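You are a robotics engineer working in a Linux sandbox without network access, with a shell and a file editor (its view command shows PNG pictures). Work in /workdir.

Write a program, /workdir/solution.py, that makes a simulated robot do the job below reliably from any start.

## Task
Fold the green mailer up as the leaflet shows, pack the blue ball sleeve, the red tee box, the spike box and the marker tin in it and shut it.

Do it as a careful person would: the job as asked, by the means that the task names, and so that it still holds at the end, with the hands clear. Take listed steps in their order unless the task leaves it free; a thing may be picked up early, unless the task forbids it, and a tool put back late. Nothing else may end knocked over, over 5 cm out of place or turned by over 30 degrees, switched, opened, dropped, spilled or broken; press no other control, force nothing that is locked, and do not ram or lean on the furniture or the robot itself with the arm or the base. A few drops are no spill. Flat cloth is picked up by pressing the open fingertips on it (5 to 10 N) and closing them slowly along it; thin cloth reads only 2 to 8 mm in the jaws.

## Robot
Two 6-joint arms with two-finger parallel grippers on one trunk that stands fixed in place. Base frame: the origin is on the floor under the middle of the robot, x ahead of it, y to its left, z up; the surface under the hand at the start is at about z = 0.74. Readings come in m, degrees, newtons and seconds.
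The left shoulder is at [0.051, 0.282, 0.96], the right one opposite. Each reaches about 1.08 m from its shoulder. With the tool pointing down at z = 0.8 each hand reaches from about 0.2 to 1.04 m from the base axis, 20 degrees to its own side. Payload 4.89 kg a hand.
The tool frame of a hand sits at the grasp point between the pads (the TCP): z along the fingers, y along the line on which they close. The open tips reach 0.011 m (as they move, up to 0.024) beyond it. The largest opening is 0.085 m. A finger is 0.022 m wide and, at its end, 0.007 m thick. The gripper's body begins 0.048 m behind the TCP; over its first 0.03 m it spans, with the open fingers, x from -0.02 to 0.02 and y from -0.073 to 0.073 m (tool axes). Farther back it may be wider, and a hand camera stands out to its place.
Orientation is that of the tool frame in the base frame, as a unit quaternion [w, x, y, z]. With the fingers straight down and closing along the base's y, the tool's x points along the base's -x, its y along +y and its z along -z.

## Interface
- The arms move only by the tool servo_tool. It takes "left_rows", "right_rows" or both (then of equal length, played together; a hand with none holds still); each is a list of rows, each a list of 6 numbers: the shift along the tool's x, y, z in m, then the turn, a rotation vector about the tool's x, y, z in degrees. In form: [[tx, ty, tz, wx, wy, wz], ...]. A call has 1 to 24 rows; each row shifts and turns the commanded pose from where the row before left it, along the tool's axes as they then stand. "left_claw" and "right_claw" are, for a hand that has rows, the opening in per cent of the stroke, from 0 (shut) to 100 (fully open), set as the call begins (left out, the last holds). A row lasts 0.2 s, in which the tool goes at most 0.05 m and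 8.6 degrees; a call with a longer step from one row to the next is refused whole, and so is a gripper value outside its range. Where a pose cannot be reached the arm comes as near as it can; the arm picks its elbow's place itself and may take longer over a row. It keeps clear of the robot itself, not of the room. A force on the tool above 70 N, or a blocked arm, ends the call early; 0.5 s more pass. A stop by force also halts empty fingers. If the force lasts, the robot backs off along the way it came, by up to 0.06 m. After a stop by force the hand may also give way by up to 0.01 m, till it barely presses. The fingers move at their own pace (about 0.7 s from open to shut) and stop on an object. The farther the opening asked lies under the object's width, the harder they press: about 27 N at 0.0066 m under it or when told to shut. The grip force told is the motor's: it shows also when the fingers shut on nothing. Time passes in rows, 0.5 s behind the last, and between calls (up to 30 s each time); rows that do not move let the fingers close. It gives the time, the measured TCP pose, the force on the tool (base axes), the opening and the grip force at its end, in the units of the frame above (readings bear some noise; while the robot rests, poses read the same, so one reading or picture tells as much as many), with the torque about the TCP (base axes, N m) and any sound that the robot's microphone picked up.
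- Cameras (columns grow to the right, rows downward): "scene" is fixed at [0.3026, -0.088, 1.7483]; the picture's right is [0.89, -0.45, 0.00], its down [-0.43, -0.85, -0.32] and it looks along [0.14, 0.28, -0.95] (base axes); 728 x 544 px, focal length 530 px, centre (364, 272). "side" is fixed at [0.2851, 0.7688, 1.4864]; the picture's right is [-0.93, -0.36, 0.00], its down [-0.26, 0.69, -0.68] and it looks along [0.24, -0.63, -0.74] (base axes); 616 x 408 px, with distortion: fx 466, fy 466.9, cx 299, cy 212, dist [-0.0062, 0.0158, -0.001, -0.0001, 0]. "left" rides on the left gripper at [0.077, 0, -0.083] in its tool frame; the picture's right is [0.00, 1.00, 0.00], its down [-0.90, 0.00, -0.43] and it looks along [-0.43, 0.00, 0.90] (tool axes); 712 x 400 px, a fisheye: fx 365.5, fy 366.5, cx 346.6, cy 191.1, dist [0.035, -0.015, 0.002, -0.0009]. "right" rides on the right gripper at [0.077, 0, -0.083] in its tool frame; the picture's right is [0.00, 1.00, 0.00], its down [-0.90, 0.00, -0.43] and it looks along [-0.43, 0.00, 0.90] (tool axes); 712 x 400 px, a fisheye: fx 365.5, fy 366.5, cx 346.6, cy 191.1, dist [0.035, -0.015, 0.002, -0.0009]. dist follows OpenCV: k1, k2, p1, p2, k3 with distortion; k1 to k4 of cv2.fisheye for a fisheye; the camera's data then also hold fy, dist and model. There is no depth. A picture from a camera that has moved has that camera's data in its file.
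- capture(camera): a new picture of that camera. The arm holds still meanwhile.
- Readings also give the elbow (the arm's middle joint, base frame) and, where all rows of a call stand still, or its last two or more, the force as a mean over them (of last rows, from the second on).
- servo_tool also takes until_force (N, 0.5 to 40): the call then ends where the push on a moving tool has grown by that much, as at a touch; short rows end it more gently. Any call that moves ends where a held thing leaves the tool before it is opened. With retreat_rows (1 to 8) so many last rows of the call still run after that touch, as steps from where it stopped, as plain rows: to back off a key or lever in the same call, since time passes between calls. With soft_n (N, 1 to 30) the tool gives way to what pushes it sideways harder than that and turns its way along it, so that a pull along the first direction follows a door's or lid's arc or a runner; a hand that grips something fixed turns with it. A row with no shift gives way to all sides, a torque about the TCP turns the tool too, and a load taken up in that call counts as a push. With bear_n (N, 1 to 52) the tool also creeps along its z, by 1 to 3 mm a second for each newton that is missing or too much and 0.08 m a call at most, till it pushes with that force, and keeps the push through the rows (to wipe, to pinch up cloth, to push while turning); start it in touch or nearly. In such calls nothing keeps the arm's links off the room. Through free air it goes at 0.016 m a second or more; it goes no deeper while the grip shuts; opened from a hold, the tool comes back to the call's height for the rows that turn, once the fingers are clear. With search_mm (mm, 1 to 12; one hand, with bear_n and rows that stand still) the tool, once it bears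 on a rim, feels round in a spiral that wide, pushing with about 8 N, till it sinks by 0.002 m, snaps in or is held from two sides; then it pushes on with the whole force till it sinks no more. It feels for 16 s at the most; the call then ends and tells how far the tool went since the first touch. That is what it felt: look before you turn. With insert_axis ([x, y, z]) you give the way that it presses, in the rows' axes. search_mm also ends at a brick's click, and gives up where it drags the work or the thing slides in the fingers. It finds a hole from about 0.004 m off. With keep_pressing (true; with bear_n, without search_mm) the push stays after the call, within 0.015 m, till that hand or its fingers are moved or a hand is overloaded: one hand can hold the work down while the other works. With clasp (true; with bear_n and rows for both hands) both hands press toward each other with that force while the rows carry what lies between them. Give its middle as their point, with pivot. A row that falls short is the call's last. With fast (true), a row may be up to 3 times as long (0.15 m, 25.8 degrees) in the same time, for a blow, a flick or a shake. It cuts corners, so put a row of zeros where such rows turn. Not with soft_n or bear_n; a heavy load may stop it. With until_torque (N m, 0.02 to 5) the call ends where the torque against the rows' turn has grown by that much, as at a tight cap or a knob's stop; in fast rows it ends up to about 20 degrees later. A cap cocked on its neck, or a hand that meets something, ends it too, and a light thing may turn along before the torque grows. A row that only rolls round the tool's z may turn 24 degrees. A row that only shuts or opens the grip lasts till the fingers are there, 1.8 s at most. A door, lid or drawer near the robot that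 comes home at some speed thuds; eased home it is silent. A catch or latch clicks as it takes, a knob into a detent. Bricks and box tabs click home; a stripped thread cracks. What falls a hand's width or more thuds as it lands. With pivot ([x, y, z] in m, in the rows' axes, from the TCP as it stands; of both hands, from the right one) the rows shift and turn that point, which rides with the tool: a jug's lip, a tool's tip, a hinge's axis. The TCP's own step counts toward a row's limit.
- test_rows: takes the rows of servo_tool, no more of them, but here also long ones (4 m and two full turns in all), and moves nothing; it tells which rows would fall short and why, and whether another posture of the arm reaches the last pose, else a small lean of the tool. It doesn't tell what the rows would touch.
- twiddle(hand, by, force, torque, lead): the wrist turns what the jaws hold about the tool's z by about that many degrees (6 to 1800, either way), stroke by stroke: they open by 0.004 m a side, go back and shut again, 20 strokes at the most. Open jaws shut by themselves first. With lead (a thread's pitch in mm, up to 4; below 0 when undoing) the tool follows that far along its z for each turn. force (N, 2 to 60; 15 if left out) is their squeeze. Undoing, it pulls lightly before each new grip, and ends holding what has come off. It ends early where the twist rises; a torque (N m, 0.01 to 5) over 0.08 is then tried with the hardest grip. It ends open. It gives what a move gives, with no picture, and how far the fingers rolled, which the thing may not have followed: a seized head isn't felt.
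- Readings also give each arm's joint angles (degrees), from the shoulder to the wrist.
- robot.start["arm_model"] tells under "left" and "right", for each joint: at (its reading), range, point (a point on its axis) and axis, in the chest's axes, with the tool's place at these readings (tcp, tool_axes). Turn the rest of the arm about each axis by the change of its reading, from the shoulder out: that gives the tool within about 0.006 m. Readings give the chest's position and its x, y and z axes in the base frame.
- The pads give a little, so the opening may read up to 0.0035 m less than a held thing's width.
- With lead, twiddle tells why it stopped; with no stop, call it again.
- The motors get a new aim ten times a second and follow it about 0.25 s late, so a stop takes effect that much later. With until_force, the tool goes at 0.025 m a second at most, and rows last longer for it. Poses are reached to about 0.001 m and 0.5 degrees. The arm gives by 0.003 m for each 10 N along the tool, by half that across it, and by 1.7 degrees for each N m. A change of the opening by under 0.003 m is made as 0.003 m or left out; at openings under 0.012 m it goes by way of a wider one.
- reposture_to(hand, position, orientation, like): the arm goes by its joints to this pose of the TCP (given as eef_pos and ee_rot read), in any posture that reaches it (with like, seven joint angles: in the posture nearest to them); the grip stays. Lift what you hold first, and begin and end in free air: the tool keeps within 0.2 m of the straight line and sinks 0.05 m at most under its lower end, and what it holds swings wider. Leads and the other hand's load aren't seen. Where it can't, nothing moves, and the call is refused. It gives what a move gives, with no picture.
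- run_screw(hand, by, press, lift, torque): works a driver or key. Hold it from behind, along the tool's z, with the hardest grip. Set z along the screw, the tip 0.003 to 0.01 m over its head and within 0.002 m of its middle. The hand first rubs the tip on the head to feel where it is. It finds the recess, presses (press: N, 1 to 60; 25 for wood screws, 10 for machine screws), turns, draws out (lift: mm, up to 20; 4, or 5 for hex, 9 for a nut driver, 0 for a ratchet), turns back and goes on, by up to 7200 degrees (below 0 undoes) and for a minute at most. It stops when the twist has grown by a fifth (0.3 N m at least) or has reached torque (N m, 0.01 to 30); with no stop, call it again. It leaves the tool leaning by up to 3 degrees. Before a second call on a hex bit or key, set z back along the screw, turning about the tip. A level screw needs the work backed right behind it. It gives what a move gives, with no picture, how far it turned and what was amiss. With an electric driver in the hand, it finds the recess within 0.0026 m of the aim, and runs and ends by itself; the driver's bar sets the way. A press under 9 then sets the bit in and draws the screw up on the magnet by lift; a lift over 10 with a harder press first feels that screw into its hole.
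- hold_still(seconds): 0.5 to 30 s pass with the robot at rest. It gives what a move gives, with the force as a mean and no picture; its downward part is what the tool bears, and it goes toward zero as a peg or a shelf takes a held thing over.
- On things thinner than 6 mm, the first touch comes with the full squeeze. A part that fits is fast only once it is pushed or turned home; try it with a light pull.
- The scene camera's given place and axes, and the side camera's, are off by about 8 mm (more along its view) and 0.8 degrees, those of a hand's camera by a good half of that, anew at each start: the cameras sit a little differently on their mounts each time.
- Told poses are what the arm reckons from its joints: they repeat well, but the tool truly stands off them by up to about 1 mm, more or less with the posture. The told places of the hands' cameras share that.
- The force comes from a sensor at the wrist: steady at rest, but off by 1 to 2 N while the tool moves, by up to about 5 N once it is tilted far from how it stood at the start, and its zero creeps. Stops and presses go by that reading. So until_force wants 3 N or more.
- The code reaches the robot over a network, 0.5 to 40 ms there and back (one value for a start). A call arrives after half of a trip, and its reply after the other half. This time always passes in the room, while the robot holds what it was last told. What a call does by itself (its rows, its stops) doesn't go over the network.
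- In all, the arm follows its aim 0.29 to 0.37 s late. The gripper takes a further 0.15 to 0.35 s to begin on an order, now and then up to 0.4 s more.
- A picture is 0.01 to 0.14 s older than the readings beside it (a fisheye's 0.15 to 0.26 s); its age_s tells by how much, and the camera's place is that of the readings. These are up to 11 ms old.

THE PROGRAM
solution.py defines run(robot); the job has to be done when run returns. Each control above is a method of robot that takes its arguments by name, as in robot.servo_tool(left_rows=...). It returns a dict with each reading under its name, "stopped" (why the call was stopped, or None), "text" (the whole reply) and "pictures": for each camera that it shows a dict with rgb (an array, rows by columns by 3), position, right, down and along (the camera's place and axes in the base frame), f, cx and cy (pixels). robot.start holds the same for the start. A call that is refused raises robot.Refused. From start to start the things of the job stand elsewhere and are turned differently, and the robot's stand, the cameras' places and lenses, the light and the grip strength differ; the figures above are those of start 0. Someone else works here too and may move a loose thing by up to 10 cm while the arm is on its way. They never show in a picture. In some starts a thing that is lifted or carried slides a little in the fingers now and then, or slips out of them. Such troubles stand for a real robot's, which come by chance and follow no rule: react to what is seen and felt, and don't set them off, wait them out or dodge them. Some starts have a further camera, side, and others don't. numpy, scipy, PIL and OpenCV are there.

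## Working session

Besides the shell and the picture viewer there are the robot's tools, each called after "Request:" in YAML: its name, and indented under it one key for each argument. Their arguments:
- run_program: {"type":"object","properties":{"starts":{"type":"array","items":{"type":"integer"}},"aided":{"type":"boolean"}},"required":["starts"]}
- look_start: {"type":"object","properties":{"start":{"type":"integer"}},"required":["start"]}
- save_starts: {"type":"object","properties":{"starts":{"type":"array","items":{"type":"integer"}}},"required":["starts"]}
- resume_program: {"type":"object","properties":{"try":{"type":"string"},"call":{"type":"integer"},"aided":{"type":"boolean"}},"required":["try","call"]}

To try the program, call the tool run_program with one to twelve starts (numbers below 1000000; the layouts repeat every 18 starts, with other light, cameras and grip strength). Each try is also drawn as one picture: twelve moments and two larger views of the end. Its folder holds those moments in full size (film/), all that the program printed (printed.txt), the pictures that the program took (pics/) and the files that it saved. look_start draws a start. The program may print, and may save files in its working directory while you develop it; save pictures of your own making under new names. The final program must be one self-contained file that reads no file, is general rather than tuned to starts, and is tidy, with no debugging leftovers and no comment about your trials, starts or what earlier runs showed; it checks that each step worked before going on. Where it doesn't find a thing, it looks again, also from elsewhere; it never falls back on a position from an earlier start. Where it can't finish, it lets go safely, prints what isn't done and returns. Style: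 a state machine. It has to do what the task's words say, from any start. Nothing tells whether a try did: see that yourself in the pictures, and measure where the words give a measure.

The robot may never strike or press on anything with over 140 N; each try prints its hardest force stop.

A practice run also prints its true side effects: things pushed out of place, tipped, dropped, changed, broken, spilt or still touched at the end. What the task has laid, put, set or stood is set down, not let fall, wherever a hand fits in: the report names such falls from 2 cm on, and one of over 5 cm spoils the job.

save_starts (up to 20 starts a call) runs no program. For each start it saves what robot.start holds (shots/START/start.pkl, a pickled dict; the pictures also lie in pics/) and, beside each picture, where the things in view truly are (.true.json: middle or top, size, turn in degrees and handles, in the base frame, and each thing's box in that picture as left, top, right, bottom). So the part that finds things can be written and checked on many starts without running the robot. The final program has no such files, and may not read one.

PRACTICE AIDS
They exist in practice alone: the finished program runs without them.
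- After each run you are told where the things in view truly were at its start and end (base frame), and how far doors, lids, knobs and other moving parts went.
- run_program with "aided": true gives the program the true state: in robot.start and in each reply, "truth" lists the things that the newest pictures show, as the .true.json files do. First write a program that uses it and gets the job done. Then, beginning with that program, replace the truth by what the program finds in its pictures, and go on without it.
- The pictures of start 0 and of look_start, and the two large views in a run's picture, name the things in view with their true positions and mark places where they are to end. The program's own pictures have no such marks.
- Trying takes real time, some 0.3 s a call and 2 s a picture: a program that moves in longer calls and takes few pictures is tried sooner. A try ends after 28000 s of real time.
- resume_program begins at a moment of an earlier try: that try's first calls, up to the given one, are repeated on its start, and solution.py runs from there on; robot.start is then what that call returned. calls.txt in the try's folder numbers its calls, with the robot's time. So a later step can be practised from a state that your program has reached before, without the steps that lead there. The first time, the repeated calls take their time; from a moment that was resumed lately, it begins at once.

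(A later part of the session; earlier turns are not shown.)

Request:
run_program:
  starts: [4,6,13]
  aided: true

```text
start 4: the program ran to its end; ended at 98 s after 57 calls; force stops 0; side effects: prize box back is still touched; picture: runs/058_start4/film.png
truly, at the start (base frame, m): green mailer middle [0.429, 0.252, 0.741], turned -90.0 degrees; blue ball sleeve middle [0.549, -0.045, 0.772], turned -19.0 degrees; green mailer inside top [0.433, 0.252, 0.743], turned -90.0 degrees; red tee box middle [0.524, -0.119, 0.76], turned -19.0 degrees; spike box middle [0.457, -0.178, 0.762], turned -19.0 degrees; marker tin middle [0.543, -0.207, 0.759], turned -19.0 degrees; prize goods board middle [0.524, -0.119, 0.744], turned -19.0 degrees; green mailer back wall middle [0.519, 0.252, 0.741], turned to -0.0 degrees (shut 90.0, open 0.0); green mailer right back ear middle [0.518, 0.13, 0.741], turned to 0.0 degrees (shut 90.0, open 0.0); green mailer lid middle [0.608, 0.253, 0.741], turned to -0.0 degrees (shut 90.0, open 0.0); green mailer right lid wing middle [0.608, 0.138, 0.741], turned to 0.0 degrees (shut 90.0, open 0.0); green mailer right outer wall middle [0.43, 0.118, 0.741], turned to -0.0 degrees (shut 90.0, open 0.0); green mailer right wall top middle [0.43, 0.081, 0.741], turned to 0.0 degrees (shut 90.0, open 0.0); green mailer left back ear middle [0.517, 0.375, 0.741], turned to 0.0 degrees (shut 90.0, open 0.0); green mailer tuck flap middle [0.692, 0.253, 0.741], turned to -0.0 degrees (shut 90.0, open 0.0); green mailer right inner wall middle [0.43, 0.044, 0.741], turned to 0.0 degrees (shut 90.0, open 0.0)
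truly, at the end (base frame, m): green mailer middle [0.454, 0.226, 0.742], turned -117.0 degrees; blue ball sleeve middle [0.549, -0.045, 0.772], turned -19.0 degrees; green mailer inside top [0.457, 0.224, 0.743], turned -117.0 degrees; red tee box middle [0.524, -0.119, 0.76], turned -19.0 degrees; spike box middle [0.457, -0.178, 0.762], turned -19.0 degrees; marker tin middle [0.543, -0.207, 0.759], turned -19.0 degrees; green mailer back wall middle [0.534, 0.184, 0.741], turned to -0.0 degrees (shut 90.0, open 0.0); green mailer lid middle [0.612, 0.144, 0.741], turned to 0.0 degrees (shut 90.0, open 0.0); green mailer right back ear middle [0.476, 0.076, 0.742], turned to 0.1 degrees (shut 90.0, open 0.0); green mailer front wall middle [0.374, 0.267, 0.742], turned to -0.0 degrees (shut 90.0, open 0.0); green mailer right lid wing middle [0.56, 0.042, 0.742], turned to 0.1 degrees (shut 90.0, open 0.0); green mailer right outer wall middle [0.392, 0.106, 0.742], turned to 0.1 degrees (shut 90.0, open 0.0); green mailer left back ear middle [0.589, 0.294, 0.742], turned to 0.1 degrees (shut 90.0, open 0.0); green mailer left front ear middle [0.432, 0.375, 0.742], turned to 0.0 degrees (shut 90.0, open 0.0); green mailer left lid wing middle [0.665, 0.245, 0.742], turned to 0.1 degrees (shut 90.0, open 0.0); green mailer tuck flap middle [0.688, 0.105, 0.742], turned to -0.0 degrees (shut 90.0, open 0.0)
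truly, parts that move: green mailer back wall turns from 90 (shut) to 0 (open) degrees: -0 at the start, -0 to -0 on the way, -0 at the end; green mailer right back ear turns from 90 (shut) to 0 (open) degrees: 0 at the start, 0 to 0.1 on the way, 0.1 at the end; green mailer lid turns from 90 (shut) to 0 (open) degrees: -0 at the start, -0 to -0 on the way, 0 at the end; green mailer right lid wing turns from 90 (shut) to 0 (open) degrees: 0 at the start, 0 to 0.1 on the way, 0.1 at the end; green mailer right outer wall turns from 90 (shut) to 0 (open) degrees: -0 at the start, -0 to 0.1 on the way, 0.1 at the end; green mailer right wall top turns from 90 (shut) to 0 (open) degrees: 0 at the start, 0 to 0 on the way, -0 at the end; green mailer left back ear turns from 90 (shut) to 0 (open) degrees: 0 at the start, 0 to 0.2 on the way, 0.1 at the end; green mailer tuck flap turns from 90 (shut) to 0 (open) degrees: -0 at the start, -0 to -0 on the way, -0 at the end

start 6: the program ran to its end; ended at 72 s after 43 calls; force stops 0; side effects: prize box front is still touched; prize box back is still touched; picture: runs/058_start6/film.png
truly, at the start (base frame, m): green mailer middle [0.471, 0.28, 0.741], turned -88.0 degrees; blue ball sleeve middle [0.587, -0.055, 0.772], turned -59.0 degrees; green mailer inside top [0.475, 0.281, 0.743], turned -88.0 degrees; red tee box middle [0.52, -0.095, 0.76], turned -59.0 degrees; spike box middle [0.431, -0.096, 0.762], turned -59.0 degrees; marker tin middle [0.478, -0.174, 0.759], turned -59.0 degrees; green mailer left lid wing middle [0.645, 0.402, 0.741], turned to 0.0 degrees (shut 90.0, open 0.0); green mailer left back ear middle [0.555, 0.406, 0.741], turned to 0.0 degrees (shut 90.0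, open 0.0); green mailer lid middle [0.649, 0.288, 0.741], turned to -0.0 degrees (shut 90.0, open 0.0); green mailer tuck flap middle [0.734, 0.291, 0.741], turned to -0.0 degrees (shut 90.0, open 0.0); green mailer back wall middle [0.561, 0.284, 0.741], turned to -0.0 degrees (shut 90.0, open 0.0); green mailer left outer wall middle [0.466, 0.415, 0.741], turned to -0.0 degrees (shut 90.0, open 0.0); green mailer left wall top middle [0.464, 0.452, 0.741], turned to 0.0 degrees (shut 90.0, open 0.0); green mailer left inner wall middle [0.463, 0.488, 0.741], turned to 0.0 degrees (shut 90.0, open 0.0); prize goods board middle [0.52, -0.095, 0.744], turned -59.0 degrees; green mailer right lid wing middle [0.654, 0.173, 0.741], turned to 0.0 degrees (shut 90.0, open 0.0)
truly, at the end (base frame, m): green mailer middle [0.473, 0.285, 0.742], turned -87.0 degrees; blue ball sleeve middle [0.587, -0.055, 0.772], turned -59.0 degrees; green mailer inside top [0.477, 0.285, 0.743], turned -87.0 degrees; red tee box middle [0.52, -0.095, 0.76], turned -59.0 degrees; spike box middle [0.431, -0.096, 0.762], turned -59.0 degrees; marker tin middle [0.478, -0.174, 0.759], turned -59.0 degrees; green mailer back wall middle [0.563, 0.289, 0.741], turned to -0.0 degrees (shut 90.0, open 0.0); green mailer front wall middle [0.383, 0.28, 0.742], turned to -0.0 degrees (shut 90.0, open 0.0); green mailer lid middle [0.651, 0.294, 0.741], turned to 0.0 degrees (shut 90.0, open 0.0); green mailer right back ear middle [0.568, 0.167, 0.742], turned to 0.1 degrees (shut 90.0, open 0.0); green mailer left front ear middle [0.378, 0.402, 0.742], turned to 0.0 degrees (shut 90.0, open 0.0); green mailer right lid wing middle [0.657, 0.18, 0.742], turned to 0.1 degrees (shut 90.0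, open 0.0); green mailer right front ear middle [0.391, 0.158, 0.742], turned to 0.0 degrees (shut 90.0, open 0.0); green mailer right outer wall middle [0.48, 0.15, 0.742], turned to 0.1 degrees (shut 90.0, open 0.0); green mailer left back ear middle [0.555, 0.412, 0.742], turned to 0.1 degrees (shut 90.0, open 0.0); green mailer left lid wing middle [0.645, 0.408, 0.742], turned to 0.1 degrees (shut 90.0, open 0.0)
truly, parts that move: green mailer left lid wing turns from 90 (shut) to 0 (open) degrees: 0 at the start, 0 to 0.1 on the way, 0.1 at the end; green mailer left back ear turns from 90 (shut) to 0 (open) degrees: 0 at the start, 0 to 0.1 on the way, 0.1 at the end; green mailer lid turns from 90 (shut) to 0 (open) degrees: -0 at the start, -0 to -0 on the way, 0 at the end; green mailer tuck flap turns from 90 (shut) to 0 (open) degrees: -0 at the start, -0 to -0 on the way, -0 at the end; green mailer back wall turns from 90 (shut) to 0 (open) degrees: -0 at the start, -0 to -0 on the way, -0 at the end; green mailer left outer wall turns from 90 (shut) to 0 (open) degrees: -0 at the start, -0 to 0.1 on the way, 0 at the end; green mailer left wall top turns from 90 (shut) to 0 (open) degrees: 0 at the start, 0 to 0 on the way, 0 at the end; green mailer left inner wall turns from 90 (shut) to 0 (open) degrees: 0 at the start, 0 to 0 on the way, -0 at the end

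start 13: the program ran to its end; ended at 74 s after 51 calls; force stops 0; side effects: prize box front is still touched; prize box back is still touched; picture: runs/058_start13/film.png
truly, at the start (base frame, m): green mailer middle [0.419, 0.223, 0.741], turned -110.0 degrees; blue ball sleeve middle [0.458, -0.159, 0.772], turned -93.0 degrees; green mailer inside top [0.423, 0.222, 0.743], turned -110.0 degrees; red tee box middle [0.38, -0.155, 0.76], turned -93.0 degrees; spike box middle [0.306, -0.106, 0.762], turned -93.0 degrees; marker tin middle [0.3, -0.197, 0.759], turned -93.0 degrees; green mailer lid middle [0.587, 0.163, 0.741], turned to -0.0 degrees (shut 90.0, open 0.0); green mailer back wall middle [0.504, 0.193, 0.741], turned to -0.0 degrees (shut 90.0, open 0.0); green mailer left lid wing middle [0.625, 0.271, 0.741], turned to 0.0 degrees (shut 90.0, open 0.0); green mailer left back ear middle [0.544, 0.309, 0.741], turned to 0.0 degrees (shut 90.0, open 0.0); green mailer tuck flap middle [0.667, 0.135, 0.741], turned to -0.0 degrees (shut 90.0, open 0.0); prize goods board middle [0.38, -0.155, 0.744], turned -93.0 degrees; green mailer right lid wing middle [0.549, 0.056, 0.741], turned to 0.0 degrees (shut 90.0, open 0.0); green mailer left outer wall middle [0.464, 0.35, 0.741], turned to -0.0 degrees (shut 90.0, open 0.0); green mailer right back ear middle [0.462, 0.078, 0.741], turned to 0.0 degrees (shut 90.0, open 0.0); mailer leaflet middle [0.846, 0.133, 0.873], turned -87.0 degrees
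truly, at the end (base frame, m): green mailer middle [0.454, 0.227, 0.742], turned -117.0 degrees; blue ball sleeve middle [0.458, -0.159, 0.772], turned -93.0 degrees; green mailer inside top [0.457, 0.225, 0.743], turned -117.0 degrees; red tee box middle [0.38, -0.155, 0.76], turned -93.0 degrees; spike box middle [0.306, -0.106, 0.762], turned -93.0 degrees; marker tin middle [0.3, -0.197, 0.759], turned -93.0 degrees; green mailer back wall middle [0.534, 0.186, 0.741], turned to -0.0 degrees (shut 90.0, open 0.0); green mailer front wall middle [0.374, 0.268, 0.742], turned to -0.0 degrees (shut 90.0, open 0.0); green mailer lid middle [0.612, 0.146, 0.741], turned to 0.0 degrees (shut 90.0, open 0.0); green mailer right back ear middle [0.477, 0.078, 0.742], turned to 0.1 degrees (shut 90.0, open 0.0); green mailer left front ear middle [0.431, 0.377, 0.742], turned to 0.0 degrees (shut 90.0, open 0.0); green mailer right lid wing middle [0.56, 0.044, 0.742], turned to 0.1 degrees (shut 90.0, open 0.0); green mailer right front ear middle [0.319, 0.159, 0.742], turned to 0.0 degrees (shut 90.0, open 0.0); green mailer right outer wall middle [0.392, 0.108, 0.742], turned to 0.0 degrees (shut 90.0, open 0.0); green mailer left back ear middle [0.588, 0.296, 0.742], turned to 0.1 degrees (shut 90.0, open 0.0); green mailer left lid wing middle [0.664, 0.248, 0.742], turned to 0.1 degrees (shut 90.0, open 0.0)
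truly, parts that move: green mailer lid turns from 90 (shut) to 0 (open) degrees: -0 at the start, -0 to -0 on the way, 0 at the end; green mailer back wall turns from 90 (shut) to 0 (open) degrees: -0 at the start, -0 to -0 on the way, -0 at the end; green mailer left lid wing turns from 90 (shut) to 0 (open) degrees: 0 at the start, 0 to 0.1 on the way, 0.1 at the end; green mailer left back ear turns from 90 (shut) to 0 (open) degrees: 0 at the start, 0 to 0.1 on the way, 0.1 at the end; green mailer tuck flap turns from 90 (shut) to 0 (open) degrees: -0 at the start, -0 to -0 on the way, -0 at the end; green mailer right lid wing turns from 90 (shut) to 0 (open) degrees: 0 at the start, 0 to 0.1 on the way, 0.1 at the end; green mailer left outer wall turns from 90 (shut) to 0 (open) degrees: -0 at the start, -0 to -0 on the way, 0 at the end; green mailer right back ear turns from 90 (shut) to 0 (open) degrees: 0 at the start, 0 to 0.1 on the way, 0.1 at the end
```

```bash
cd /workdir; for s in 4 6 13; do grep " nick \|FAILED" runs/058_start$s/log.txt | cut -c1-110 | sed 's/ nick//; s/ w30.[0-9]//' | head -24; echo; done
```

```text
#10 t17 R(263.4 -0.8 4.8) F(-0.3 0.2 0.5) | -0 0 1 y-0 t0 (l20)
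#11 t19 R(254.0 -0.6 2.3) F(5.3 0.3 1.2) | -0 0 1 y-0 t0 (l20)
#12 t20 R(251.7 -0.8 3.6) F(3.3 0.6 6.3) | -0 0 1 y-0 t0 (l20)
#13 t21 R(249.5 -1.2 3.7) F(3.5 0.2 5.6) | -0 0 1 y-0 t0 (l20)
#14 t21 R(246.7 -0.6 4.1) F(3.4 0.5 4.8) | -0 0 1 y-0 t0 (l20)
#15 t22 R(245.2 -1.2 3.8) F(3.0 0.4 5.2) | -0 0 1 y-0 t0 (l20)
#16 t23 R(243.1 -1.1 4.1) F(3.8 0.1 6.0) | -0 0 1 y-0 t0 (l20)
FAILED the finger found no edge
#24 t36 L(262.8 -1.7 5.2) F(-1.2 0.7 1.1) | 0 -0 1 y-0 t0 (r20)
#25 t38 L(253.9 -1.6 2.7) F(7.0 0.8 0.2) | 0 -0 1 y-0 t0 (r20)
#26 t42 L(241.3 0.1 28.2) F(0.0 0.1 0.8) | 0 -0 1 y-0 t0 (r20)
#27 t43 L(253.4 0.4 38.2) F(-0.6 -0.4 0.9) | 0 -0 1 y-0 t0 (r20)
#28 t45 L(262.2 -1.2 5.2) F(-0.7 0.4 0.6) | 0 -0 1 y-0 t0 (r20)
#29 t46 L(254.7 -1.3 3.0) F(9.1 -0.3 0.0) | 0 -0 1 y-0 t0 (r20)
#30 t51 L(245.3 1.4 29.4) F(7.9 -1.0 4.6) Lri=14 Lin=15 | 0 -0 1 y-0 t0 (r21)
#31 t54 L(266.2 -1.3 65.4) F(-0.6 0.5 1.0) Lri=0 Lin=18 | 0 -0 1 y-0 t0 (r20)
#40 t69 L(12.7 -144.3 4.0) F(-0.8 0.4 0.4) w29.6 | -0 -1 2 y0 t0 (r22)
#41 t71 L(13.2 -133.0 1.0) F(-0.9 -2.4 1.9) w29.6 | -0 -1 2 y0 t0 (r22)
#42 t71 L(13.1 -132.3 1.2) F(0.8 -6.4 1.9) | -1 0 2 y0 t0 (r21)
#43 t72 L(13.6 -131.7 1.2) F(-0.6 -6.7 2.1) | -1 0 2 y0 t0 (r21)
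#44 t77 L(14.5 -105.2 83.4) F(-0.3 0.4 0.1) w29.6 | -1 1 2 y0 t0 (r20)
#45 t78 L(14.9 -116.5 93.7) F(-0.6 0.3 0.6) w29.6 | -1 1 2 y0 t0 (r20)
#46 t79 L(13.1 -144.0 4.1) F(-0.8 0.1 0.8) w29.6 | -1 1 2 y0 t0 (r21)
#47 t81 L(13.5 -132.6 1.1) F(-0.3 -1.1 2.3) w29.6 | -1 1 2 y0 t0 (r20)

#6 t11 R(263.0 -1.0 5.6) F(-0.5 0.5 0.8) | 0 -0 1 y-0 t0 (l20)
#7 t13 R(254.0 -0.9 2.6) F(5.0 0.5 3.0) | 0 -0 1 y-0 t0 (l20)
#8 t14 R(253.1 -1.1 2.7) F(8.2 0.2 2.2) | -1 -0 1 y-0 t0 (l20)
#9 t18 R(240.8 0.7 28.5) F(0.4 0.2 0.0) | -3 1 1 y1 t0 (l20)
#10 t19 R(253.3 1.1 38.1) F(0.8 0.3 -0.1) | -3 1 1 y1 t0 (l20)
#11 t21 R(263.2 -1.0 5.4) F(-0.5 0.8 0.8) | -3 1 1 y1 t0 (l20)
#12 t22 R(252.6 -0.7 2.2) F(0.1 0.2 0.6) | -3 1 1 y1 t0 (l20)
#13 t23 R(252.4 -0.9 2.1) F(9.7 -0.4 3.3) | -3 1 1 y1 t0 (l20)
#14 t28 R(241.5 1.3 28.0) F(6.9 -1.6 1.6) w29.4 Rri=12 Rin=12 | -5 2 1 y1 t0 (l20)
#15 t31 R(267.1 -1.0 65.2) F(-0.3 0.2 0.5) Rri=3 | -5 2 1 y1 t0 (l20)
#22 t44 L(262.6 -1.3 5.8) F(-0.0 0.2 0.7) | 0 0 1 y0 t0 (r19)
#23 t45 L(252.4 -1.4 3.5) F(1.8 -0.4 4.0) | 0 0 1 y0 t0 (r19)
#24 t46 L(250.4 -0.9 3.8) F(2.6 -0.8 4.9) | 0 0 1 y0 t0 (r19)
#25 t47 L(247.5 -0.9 3.4) F(2.7 0.1 4.3) | 0 0 1 y0 t0 (r18)
#26 t48 L(245.4 -0.9 3.6) F(2.3 -0.4 3.8) | 0 0 1 y0 t0 (r19)
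#27 t49 L(243.1 -0.8 3.5) F(2.2 0.7 4.0) | 0 0 1 y0 t0 (r19)
#28 t50 L(241.2 -0.6 3.4) F(3.0 -0.2 4.4) | 0 0 1 y0 t0 (r19)
FAILED the finger found no edge
#37 t65 L(14.2 -144.7 5.7) F(-0.2 -0.0 0.8) w29.4 | 0 0 2 y0 t0 (r22)
#38 t67 L(14.2 -133.4 2.1) F(-0.1 -2.2 1.0) w29.4 | -1 0 2 y0 t0 (r22)
#39 t68 L(14.4 -130.5 2.5) F(-0.3 -0.5 0.9) w29.4 | -1 0 2 y0 t0 (r22)
#40 t69 L(13.8 -127.6 2.4) F(0.5 -2.1 3.3) w29.4 | -1 0 2 y0 t0 (r22)
#41 t70 L(14.1 -126.3 3.2) F(-0.1 -4.0 6.6) w29.4 | -1 0 2 y0 t0 (r22)
#42 t71 L(13.8 -124.7 3.6) F(-0.3 -4.5 7.0) | -1 0 2 y0 t0 (r21)

#10 t17 R(263.2 -0.6 5.3) F(-0.4 -0.2 0.2) | 0 -0 1 y-0 t0 (l20)
#11 t19 R(253.8 -0.8 2.0) F(6.5 0.3 2.0) w29.5 | -0 1 1 y-0 t0 (l21)
#12 t20 R(253.8 -0.8 2.0) F(6.1 0.2 2.1) w29.5 | -0 1 1 y-0 t0 (l20)
#13 t21 R(252.3 -1.2 2.1) F(6.7 0.0 1.7) w29.5 | -1 0 1 y-0 t0 (l20)
#14 t25 R(240.6 1.3 27.8) F(-0.5 -0.5 -0.2) | -2 1 1 y-0 t0 (l20)
#15 t26 R(252.6 1.1 37.6) F(-0.3 -0.6 -0.2) | -2 1 1 y-0 t0 (l19)
#16 t28 R(263.1 -0.3 4.9) F(-0.2 -0.2 0.0) | -2 1 1 y-0 t0 (l19)
#17 t29 R(252.4 -0.7 1.9) F(1.9 -0.4 0.4) | -2 1 1 y-0 t0 (l19)
#18 t30 R(250.3 -0.2 3.1) F(3.9 -0.7 6.3) | -2 1 1 y-0 t0 (l19)
#19 t31 R(248.0 -0.9 4.0) F(3.4 -0.3 5.5) | -2 1 1 y-0 t0 (l19)
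#20 t32 R(246.4 -0.5 3.8) F(4.5 -0.5 6.9) | -2 1 1 y-0 t0 (l19)
#21 t33 R(244.7 -0.9 3.5) F(4.4 -0.7 7.5) | -2 1 1 y-0 t0 (l19)
#22 t34 R(243.5 -0.5 3.8) F(3.8 -0.6 6.2) | -2 1 1 y-0 t0 (l19)
FAILED the finger found no edge
#30 t47 L(262.5 -1.0 5.9) F(0.3 0.1 0.6) | 0 -0 1 y0 t0 (r21)
#31 t48 L(252.1 -1.5 4.0) F(1.8 0.4 2.3) | 0 -0 1 y0 t0 (r21)
#32 t49 L(249.7 -1.3 3.8) F(2.8 -0.9 3.9) | 0 -0 1 y0 t0 (r20)
#33 t50 L(247.1 -0.9 3.9) F(1.7 0.6 2.9) | 0 -0 1 y0 t0 (r21)
#34 t51 L(244.5 -1.0 4.0) F(1.3 0.5 1.8) | 0 -0 1 y0 t0 (r21)
#35 t52 L(241.3 -1.0 3.8) F(1.7 0.3 2.3) | 0 -0 1 y0 t0 (r21)
#36 t53 L(238.9 -0.7 3.7) F(1.9 -0.2 2.7) | 0 -0 1 y0 t0 (r21)
FAILED the finger found no edge
#45 t68 L(13.8 -143.3 5.1) F(0.2 -0.3 0.5) w29.5 | 0 -0 2 y0 t0 (r24)
#46 t70 L(14.5 -132.0 2.4) F(0.2 -1.1 1.8) w29.5 | 0 -0 2 y0 t0 (r23)
```

```bash
cd /workdir; ls; ls src dev; wc -l src/*.py; cat src/p0*.py src/p1*.py
```

```text
__pycache__
dev
pics
runs
shots
solution.py
src
start0
v
dev:
aa.py
cam.py
e1.py
e10.py
e11.py
e12.py
e13.py
e14.py
e15.py
e16.py
e17.py
e18.py
e19.py
e2.py
e20.py
e21.py
e22.py
e22_ok.py
e23.py
e24.py
e25.py
e3.py
e4.py
e5.py
e6.py
e7.py
e8.py
e9.py
ear_s2.py
ear_search.py
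feas.py
film.py
geo.py
layouts.pkl
lib.py
mk.sh
mock.py
model.py
mont.py
off.py
prim.py
shim.py
side.py
sub.py
sum.sh
t1.py
t2.py
t3.py
t4.py
t5.py
tabs.py
v0.py
v1.py
v10.py
v11.py
v12.py
v2.py
v3.py
v4.py
v5.py
v6.py
v7.py
v8.py
v9.py
wing_s.py
x1.py
x2.py
x3.py

src:
p0_head.py
p1_model.py
p2_arms.py
p3_vision.py
p4_prizes.py
p5_hands.py
p6_steps.py
p7_plan.py
p8_job.py
   92 src/p0_head.py
  111 src/p1_model.py
   63 src/p2_arms.py
  222 src/p3_vision.py
  168 src/p4_prizes.py
  133 src/p5_hands.py
  478 src/p6_steps.py
   83 src/p7_plan.py
  250 src/p8_job.py
 1600 total
"""Fold the green mailer, pack the four prizes in it and shut it.

Lengths are in mm and angles in degrees. The mailer's frame lies on the table under the middle
of its floor: u to the right, v toward the lid, z up. A hand's poses are written for the right
hand in that frame and mirrored for the left, so u always grows toward the hand's own side.
"""
import re
from contextlib import suppress
from dataclasses import dataclass, field, replace

import cv2
import numpy as np
from scipy.ndimage import distance_transform_edt, map_coordinates
from scipy.optimize import minimize
from scipy.spatial.transform import Rotation

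LEFT, RIGHT = -1, 1
HAND = {LEFT: "left", RIGHT: "right"}
TABLE_Z = 740.0


class Failed(Exception):
    """A step did not work."""


class OutOfReach(Failed):
    """The arm came only as near to a pose as it could."""


# ------------------------------------------------------------------ rigid motions

def turn(axis, angle):
    axis = np.asarray(axis, float)
    return cv2.Rodrigues(axis / np.linalg.norm(axis) * np.radians(angle))[0]


def pose(rotation=np.eye(3), position=(0, 0, 0)):
    matrix = np.eye(4)
    matrix[:3, :3], matrix[:3, 3] = rotation, position
    return matrix


def inverse(a):
    return pose(a[:3, :3].T, -a[:3, :3].T @ a[:3, 3])


def apply(a, points):
    return np.asarray(points, float) @ a[:3, :3].T + a[:3, 3]


def shifted(a, du=0.0, dv=0.0, dz=0.0):
    return pose(position=(du, dv, dz)) @ a


def hinged(axis, angle, point):
    rotation = turn(axis, angle)
    return pose(rotation, point - rotation @ point)


def on_table(x, y, yaw):
    return pose(turn((0, 0, 1), yaw), (x, y, TABLE_Z))


def turn_between(a, b):
    return Rotation.from_matrix(a[:3, :3].T @ b[:3, :3]).as_rotvec()


def blend(a, b, share):
    rotation = a[:3, :3] @ cv2.Rodrigues(turn_between(a, b) * share)[0]
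    return pose(rotation, a[:3, 3] + share * (b[:3, 3] - a[:3, 3]))


def heading(angle):
    return np.array([np.cos(np.radians(angle)), np.sin(np.radians(angle))])


def wrapped(angle, period=360.0):
    return (angle + period / 2) % period - period / 2


def sweep(function, keys, steps):
    """The function's values at so many steps between each two keys, the first key left out."""
    keys = np.array(keys, float).reshape(len(keys), -1)
    return [function(*(a + (b - a) * k / steps))
            for a, b in zip(keys, keys[1:]) for k in range(1, steps + 1)]


def lookup(table, key):
    table = np.array(table, float)
    return [np.interp(key, table[:, 0], column) for column in table.T[1:]]


# ------------------------------------------------------------------ the mailer

CARD = 3.0
HALF_WIDTH, HALF_DEPTH = 100.5, 56.5
FRONT, BACK, LID, TUCK = 65.0, 66.5, 110.0, 60.0
OUTER, RIM, INNER = 67.5, 7.0, 65.5


def rectangle(u0, u1, v0, v1):
    return [(u0, v0), (u1, v0), (u1, v1), (u0, v1)]


def make_panels():
    """name: (parent, a point of its crease, the way outward from it, outline on the flat blank)."""
    ear = [(97.5, 59.5), (149, 59.5), (149, 104), (124, 118.5), (97.5, 120.5)]
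    wing = [(90, 125), (104, 129), (118, 138), (132, 152), (146, 173), (146, 205), (90, 226)]
    tuck = [(84.5, 233), (84.5, 275), (79, 287), (67, 292)]
    panels = {
        "floor": (None, None, None, rectangle(-100.5, 100.5, -56.5, 56.5)),
        "front": ("floor", (0, -56.5), (0, -1), rectangle(-97.5, 97.5, -122, -56.5)),
        "back": ("floor", (0, 56.5), (0, 1), rectangle(-97.5, 97.5, 56.5, 123)),
        "lid": ("back", (0, 123), (0, 1), rectangle(-90, 90, 123, 233)),
        "tuck": ("lid", (0, 233), (0, 1), tuck + [(-u, v) for u, v in tuck[::-1]]),
    }
    for side, hand in HAND.items():
        for name, parent, crease, outline in (
                ("back ear", "back", 97.5, ear),
                ("front ear", "front", 97.5, [(u, -v) for u, v in ear[::-1]]),
                ("wing", "lid", 90, wing),
                ("outer", "floor", 100.5, rectangle(100.5, 168, -57.5, 57.5)),
                ("rim", f"{hand} outer", 168, rectangle(168, 175, -56, 56)),
                ("inner", f"{hand} rim", 175, [(175, -54), (238.5, -50.5), (238.5, 50.5), (175, 54)])):
            panels[f"{hand} {name}"] = (parent, (side * crease, 0), (side, 0),
                                        [(side * u, v) for u, v in outline][::side])
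    return panels


PANELS = make_panels()


def panel_frames(folds):
    """Where each panel's middle plane lies in the mailer's frame.

    The fold "tilt" raises the floor about the back crease and leaves the back wall where it is.
    """
    frames = {}
    for name, (parent, crease, outward, _) in PANELS.items():
        if parent is None:
            frames[name] = pose(position=(0, 0, CARD / 2)) @ hinged(
                (-1, 0, 0), folds.get("tilt", 0), np.array([0, HALF_DEPTH, 0]))
        else:
            angle = folds.get(name, 0) + (folds.get("tilt", 0) if name == "back" else 0)
            frames[name] = frames[parent] @ hinged((outward[1], -outward[0], 0), angle, np.array([*crease, 0]))
    return frames


def outline_samples(outline, spacing=5.0):
    """Points along an outline, with the directions along it and out of it."""
    points, tangents = [], []
    for a, b in zip(outline, outline[1:] + outline[:1]):
        a, b = np.array([*a, 0.0]), np.array([*b, 0.0])
        length = np.linalg.norm(b - a)
        count = max(1, round(length / spacing))
        points += [a + (b - a) * (k + 0.5) / count for k in range(count)]
        tangents += [(b - a) / length] * count
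    return np.array(points), np.array(tangents), np.cross(tangents, (0, 0, 1))


EDGES = {name: outline_samples(panel[3]) for name, panel in PANELS.items()}


@dataclass
class Mailer:
    x: float
    y: float
    yaw: float
    folds: dict = field(default_factory=dict)

    @property
    def frame(self):
        return on_table(self.x, self.y, self.yaw)

    def frames(self):
        frame = self.frame
        return {name: frame @ panel for name, panel in panel_frames(self.folds).items()}

    def changed(self, names, steps):
        """A copy with these of x, y, yaw and the folds changed by the steps."""
        other = Mailer(self.x, self.y, self.yaw, dict(self.folds))
        for name, step in zip(names, steps):
            if name in ("x", "y", "yaw"):
                setattr(other, name, getattr(other, name) + step)
            else:
                other.folds[name] = other.folds.get(name, 0) + step
        return other


def along_chain(lengths, angles, distance=None, off=0.0):
    """(outward, up) from the first crease to a point of a chain of panels, and its slope there.

    The point lies `off` outside the middle plane and `distance` along the chain (default: its end).
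    """
    point, slope = np.array([0, CARD / 2]), 0.0
    distance = sum(lengths) if distance is None else distance
    for index, (length, angle) in enumerate(zip(lengths, angles)):
        slope += angle
        if distance <= length or index == len(lengths) - 1:
            return point + distance * heading(slope) + off * heading(slope - 90), slope
        point, distance = point + length * heading(slope), distance - length
```

```bash
cd /workdir; cat src/p5*.py
```

```text
# ------------------------------------------------------------------ moving the hands

FULL_OPENING = 85.0


def mirrored(side, tool):
    return tool if side == RIGHT else np.diag([-1.0, 1, 1, 1]) @ tool @ np.diag([1.0, -1, 1, 1])


def in_steps(starts, paths, step):
    """Both hands' paths cut into rows of at most `step` mm and 8 degrees: a list of {side: pose}."""
    rows, last = [], {side: starts[side] for side in paths}
    for index in range(max(map(len, paths.values()))):
        goal = {side: path[min(index, len(path) - 1)] for side, path in paths.items()}
        count = int(max(max(np.linalg.norm(goal[side][:3, 3] - last[side][:3, 3]) / step,
                            np.degrees(np.linalg.norm(turn_between(last[side], goal[side]))) / 8)
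                        for side in paths) - 1e-6) + 1
        rows += [{side: blend(last[side], goal[side], k / count) for side in paths} for k in range(1, count + 1)]
        last = goal
    return rows


class Hands:
    """Moves the hands along paths that are given in a frame on the table, each for its own side."""

    def __init__(self, robot):
        self.robot, self.reading = robot, robot.start
        self.frame = np.eye(4)
        self.aims = self.tools()
        self.holds = {LEFT: None, RIGHT: None}

    def tools(self):
        return {side: pose(Rotation.from_quat(np.roll(self.reading[f"{hand}_ee_rot"], -1)).as_matrix(),
                           1000 * np.array(self.reading[f"{hand}_eef_pos"])) for side, hand in HAND.items()}

    def opening(self, side):
        return 1000 * self.reading[f"{HAND[side]}_gripper_width"]

    def force(self, side):
        return self.reading[f"{HAND[side]}_contact_force"] @ self.frame[:3, :3] * (side, 1, 1)

    def aim(self, side):
        return mirrored(side, inverse(self.frame) @ self.aims[side])

    def tip(self, side):
        tool = mirrored(side, inverse(self.frame) @ self.tools()[side])
        return apply(tool, (0, 0, tip_reach(self.opening(side))))

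    def require(self, condition, trouble):
        if not condition:
            raise Failed(trouble)

    def wait(self, seconds):
        self.reading = self.robot.hold_still(seconds=float(max(seconds, 0.5)))

    def play(self, rows, openings, options):
        """One call of the robot; gives the row in which it stopped short, if it did."""
        arguments = {f"{HAND[side]}_claw": 100 * opening / FULL_OPENING for side, opening in openings.items()}
        for side in rows[0]:
            poses = [self.aims[side]] + [row[side] for row in rows]
            arguments[f"{HAND[side]}_rows"] = [
                [*map(float, (inverse(a) @ b)[:3, 3] / 1000), *map(float, np.degrees(turn_between(a, b)))]
                for a, b in zip(poses, poses[1:])]
        self.reading = self.robot.servo_tool(**arguments, **options)
        if "out of reach" in self.reading["text"]:
            self.aims = {**self.aims, **{side: self.tools()[side] for side in rows[0]}}
            raise OutOfReach("a pose is out of reach")
        if not self.reading["stopped"]:
            self.aims = {**self.aims, **rows[-1]}
            return None
        self.aims = self.tools()
        row = re.search(r"row (\d+)", self.reading["stopped"])
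        return int(row.group(1)) if row else 1

    def follow(self, paths, openings, step=49, rest=0, **options):
        """Follow paths in the base frame; tells whether a touch ended them."""
        rows = in_steps(self.aims, paths, step)
        rows += rows[-1:] * rest
        for _ in range(20):
            idle = {side: [aim] for side, aim in self.aims.items() if side not in paths and self.holds[side]}
            stop = self.play(rows[:24], openings, options)
            if stop is None:
                rows, openings = rows[24:], {}
                if not rows:
                    return False
                continue
            reason = self.reading["stopped"]
            if "as much as was asked" in reason:
                return True
            # Card that springs off an open finger counts as a held thing leaving the tool.
            self.require("held thing" in reason, reason)
            self.require(not any(self.holds[side] == "grip" for side in paths), "the grip slipped")
            if idle:
                self.follow(idle, {})
            rows = in_steps(self.aims, {side: [row[side] for row in rows[stop - 1:]] for side in paths}, step)
        raise Failed("a move keeps stopping")

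    def move(self, paths, openings=None, **options):
        return self.follow({side: [self.frame @ mirrored(side, tool) for tool in path] for side, path in paths.items()},
                           openings or {}, **options)

    def go(self, side, path, opening=None, **options):
        return self.move({side: path}, None if opening is None else {side: opening}, **options)

    def raised(self, side, height):
        """The hand's pose, moved straight up till its fingertips are at least that high."""
        return shifted(self.aim(side), dz=max(0, height - self.tip(side)[2]))

    def grip(self, side, tool, width, opening=0.0):
        """Go to the pose while the fingers close on something that should be `width` thick."""
        self.go(side, [tool], opening, rest=4)
        self.require(abs(self.opening(side) - width) < 1.4 + 0.08 * width,
                     f"the fingers closed to {self.opening(side):.1f} mm in place of {width:.0f}")
        self.holds[side] = "grip"

    def release(self, side, opening):
        self.holds[side] = None
        self.go(side, [self.aim(side)], opening, rest=3)

    def press(self, side, point, rotation, opening, force):
        """Come down on the point till the fingertips press with that force."""
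        touch = shifted(tip_at(point, rotation, opening), dz=tip_support(rotation, (0, 0, 1), opening))
        self.go(side, [shifted(touch, dz=25), shifted(touch, dz=4)], opening)
        idle, depth = self.force(side)[2], force / 3
        for _ in range(4):
            self.go(side, [shifted(touch, dz=-depth)], step=4, rest=1)
            missing = force - (self.force(side)[2] - idle)
            if missing < 2.5:
                break
            depth += min(missing / 2.8, 4)
        self.require(-20 < missing < 5, "the fingers met no firm surface where they expected one")
```

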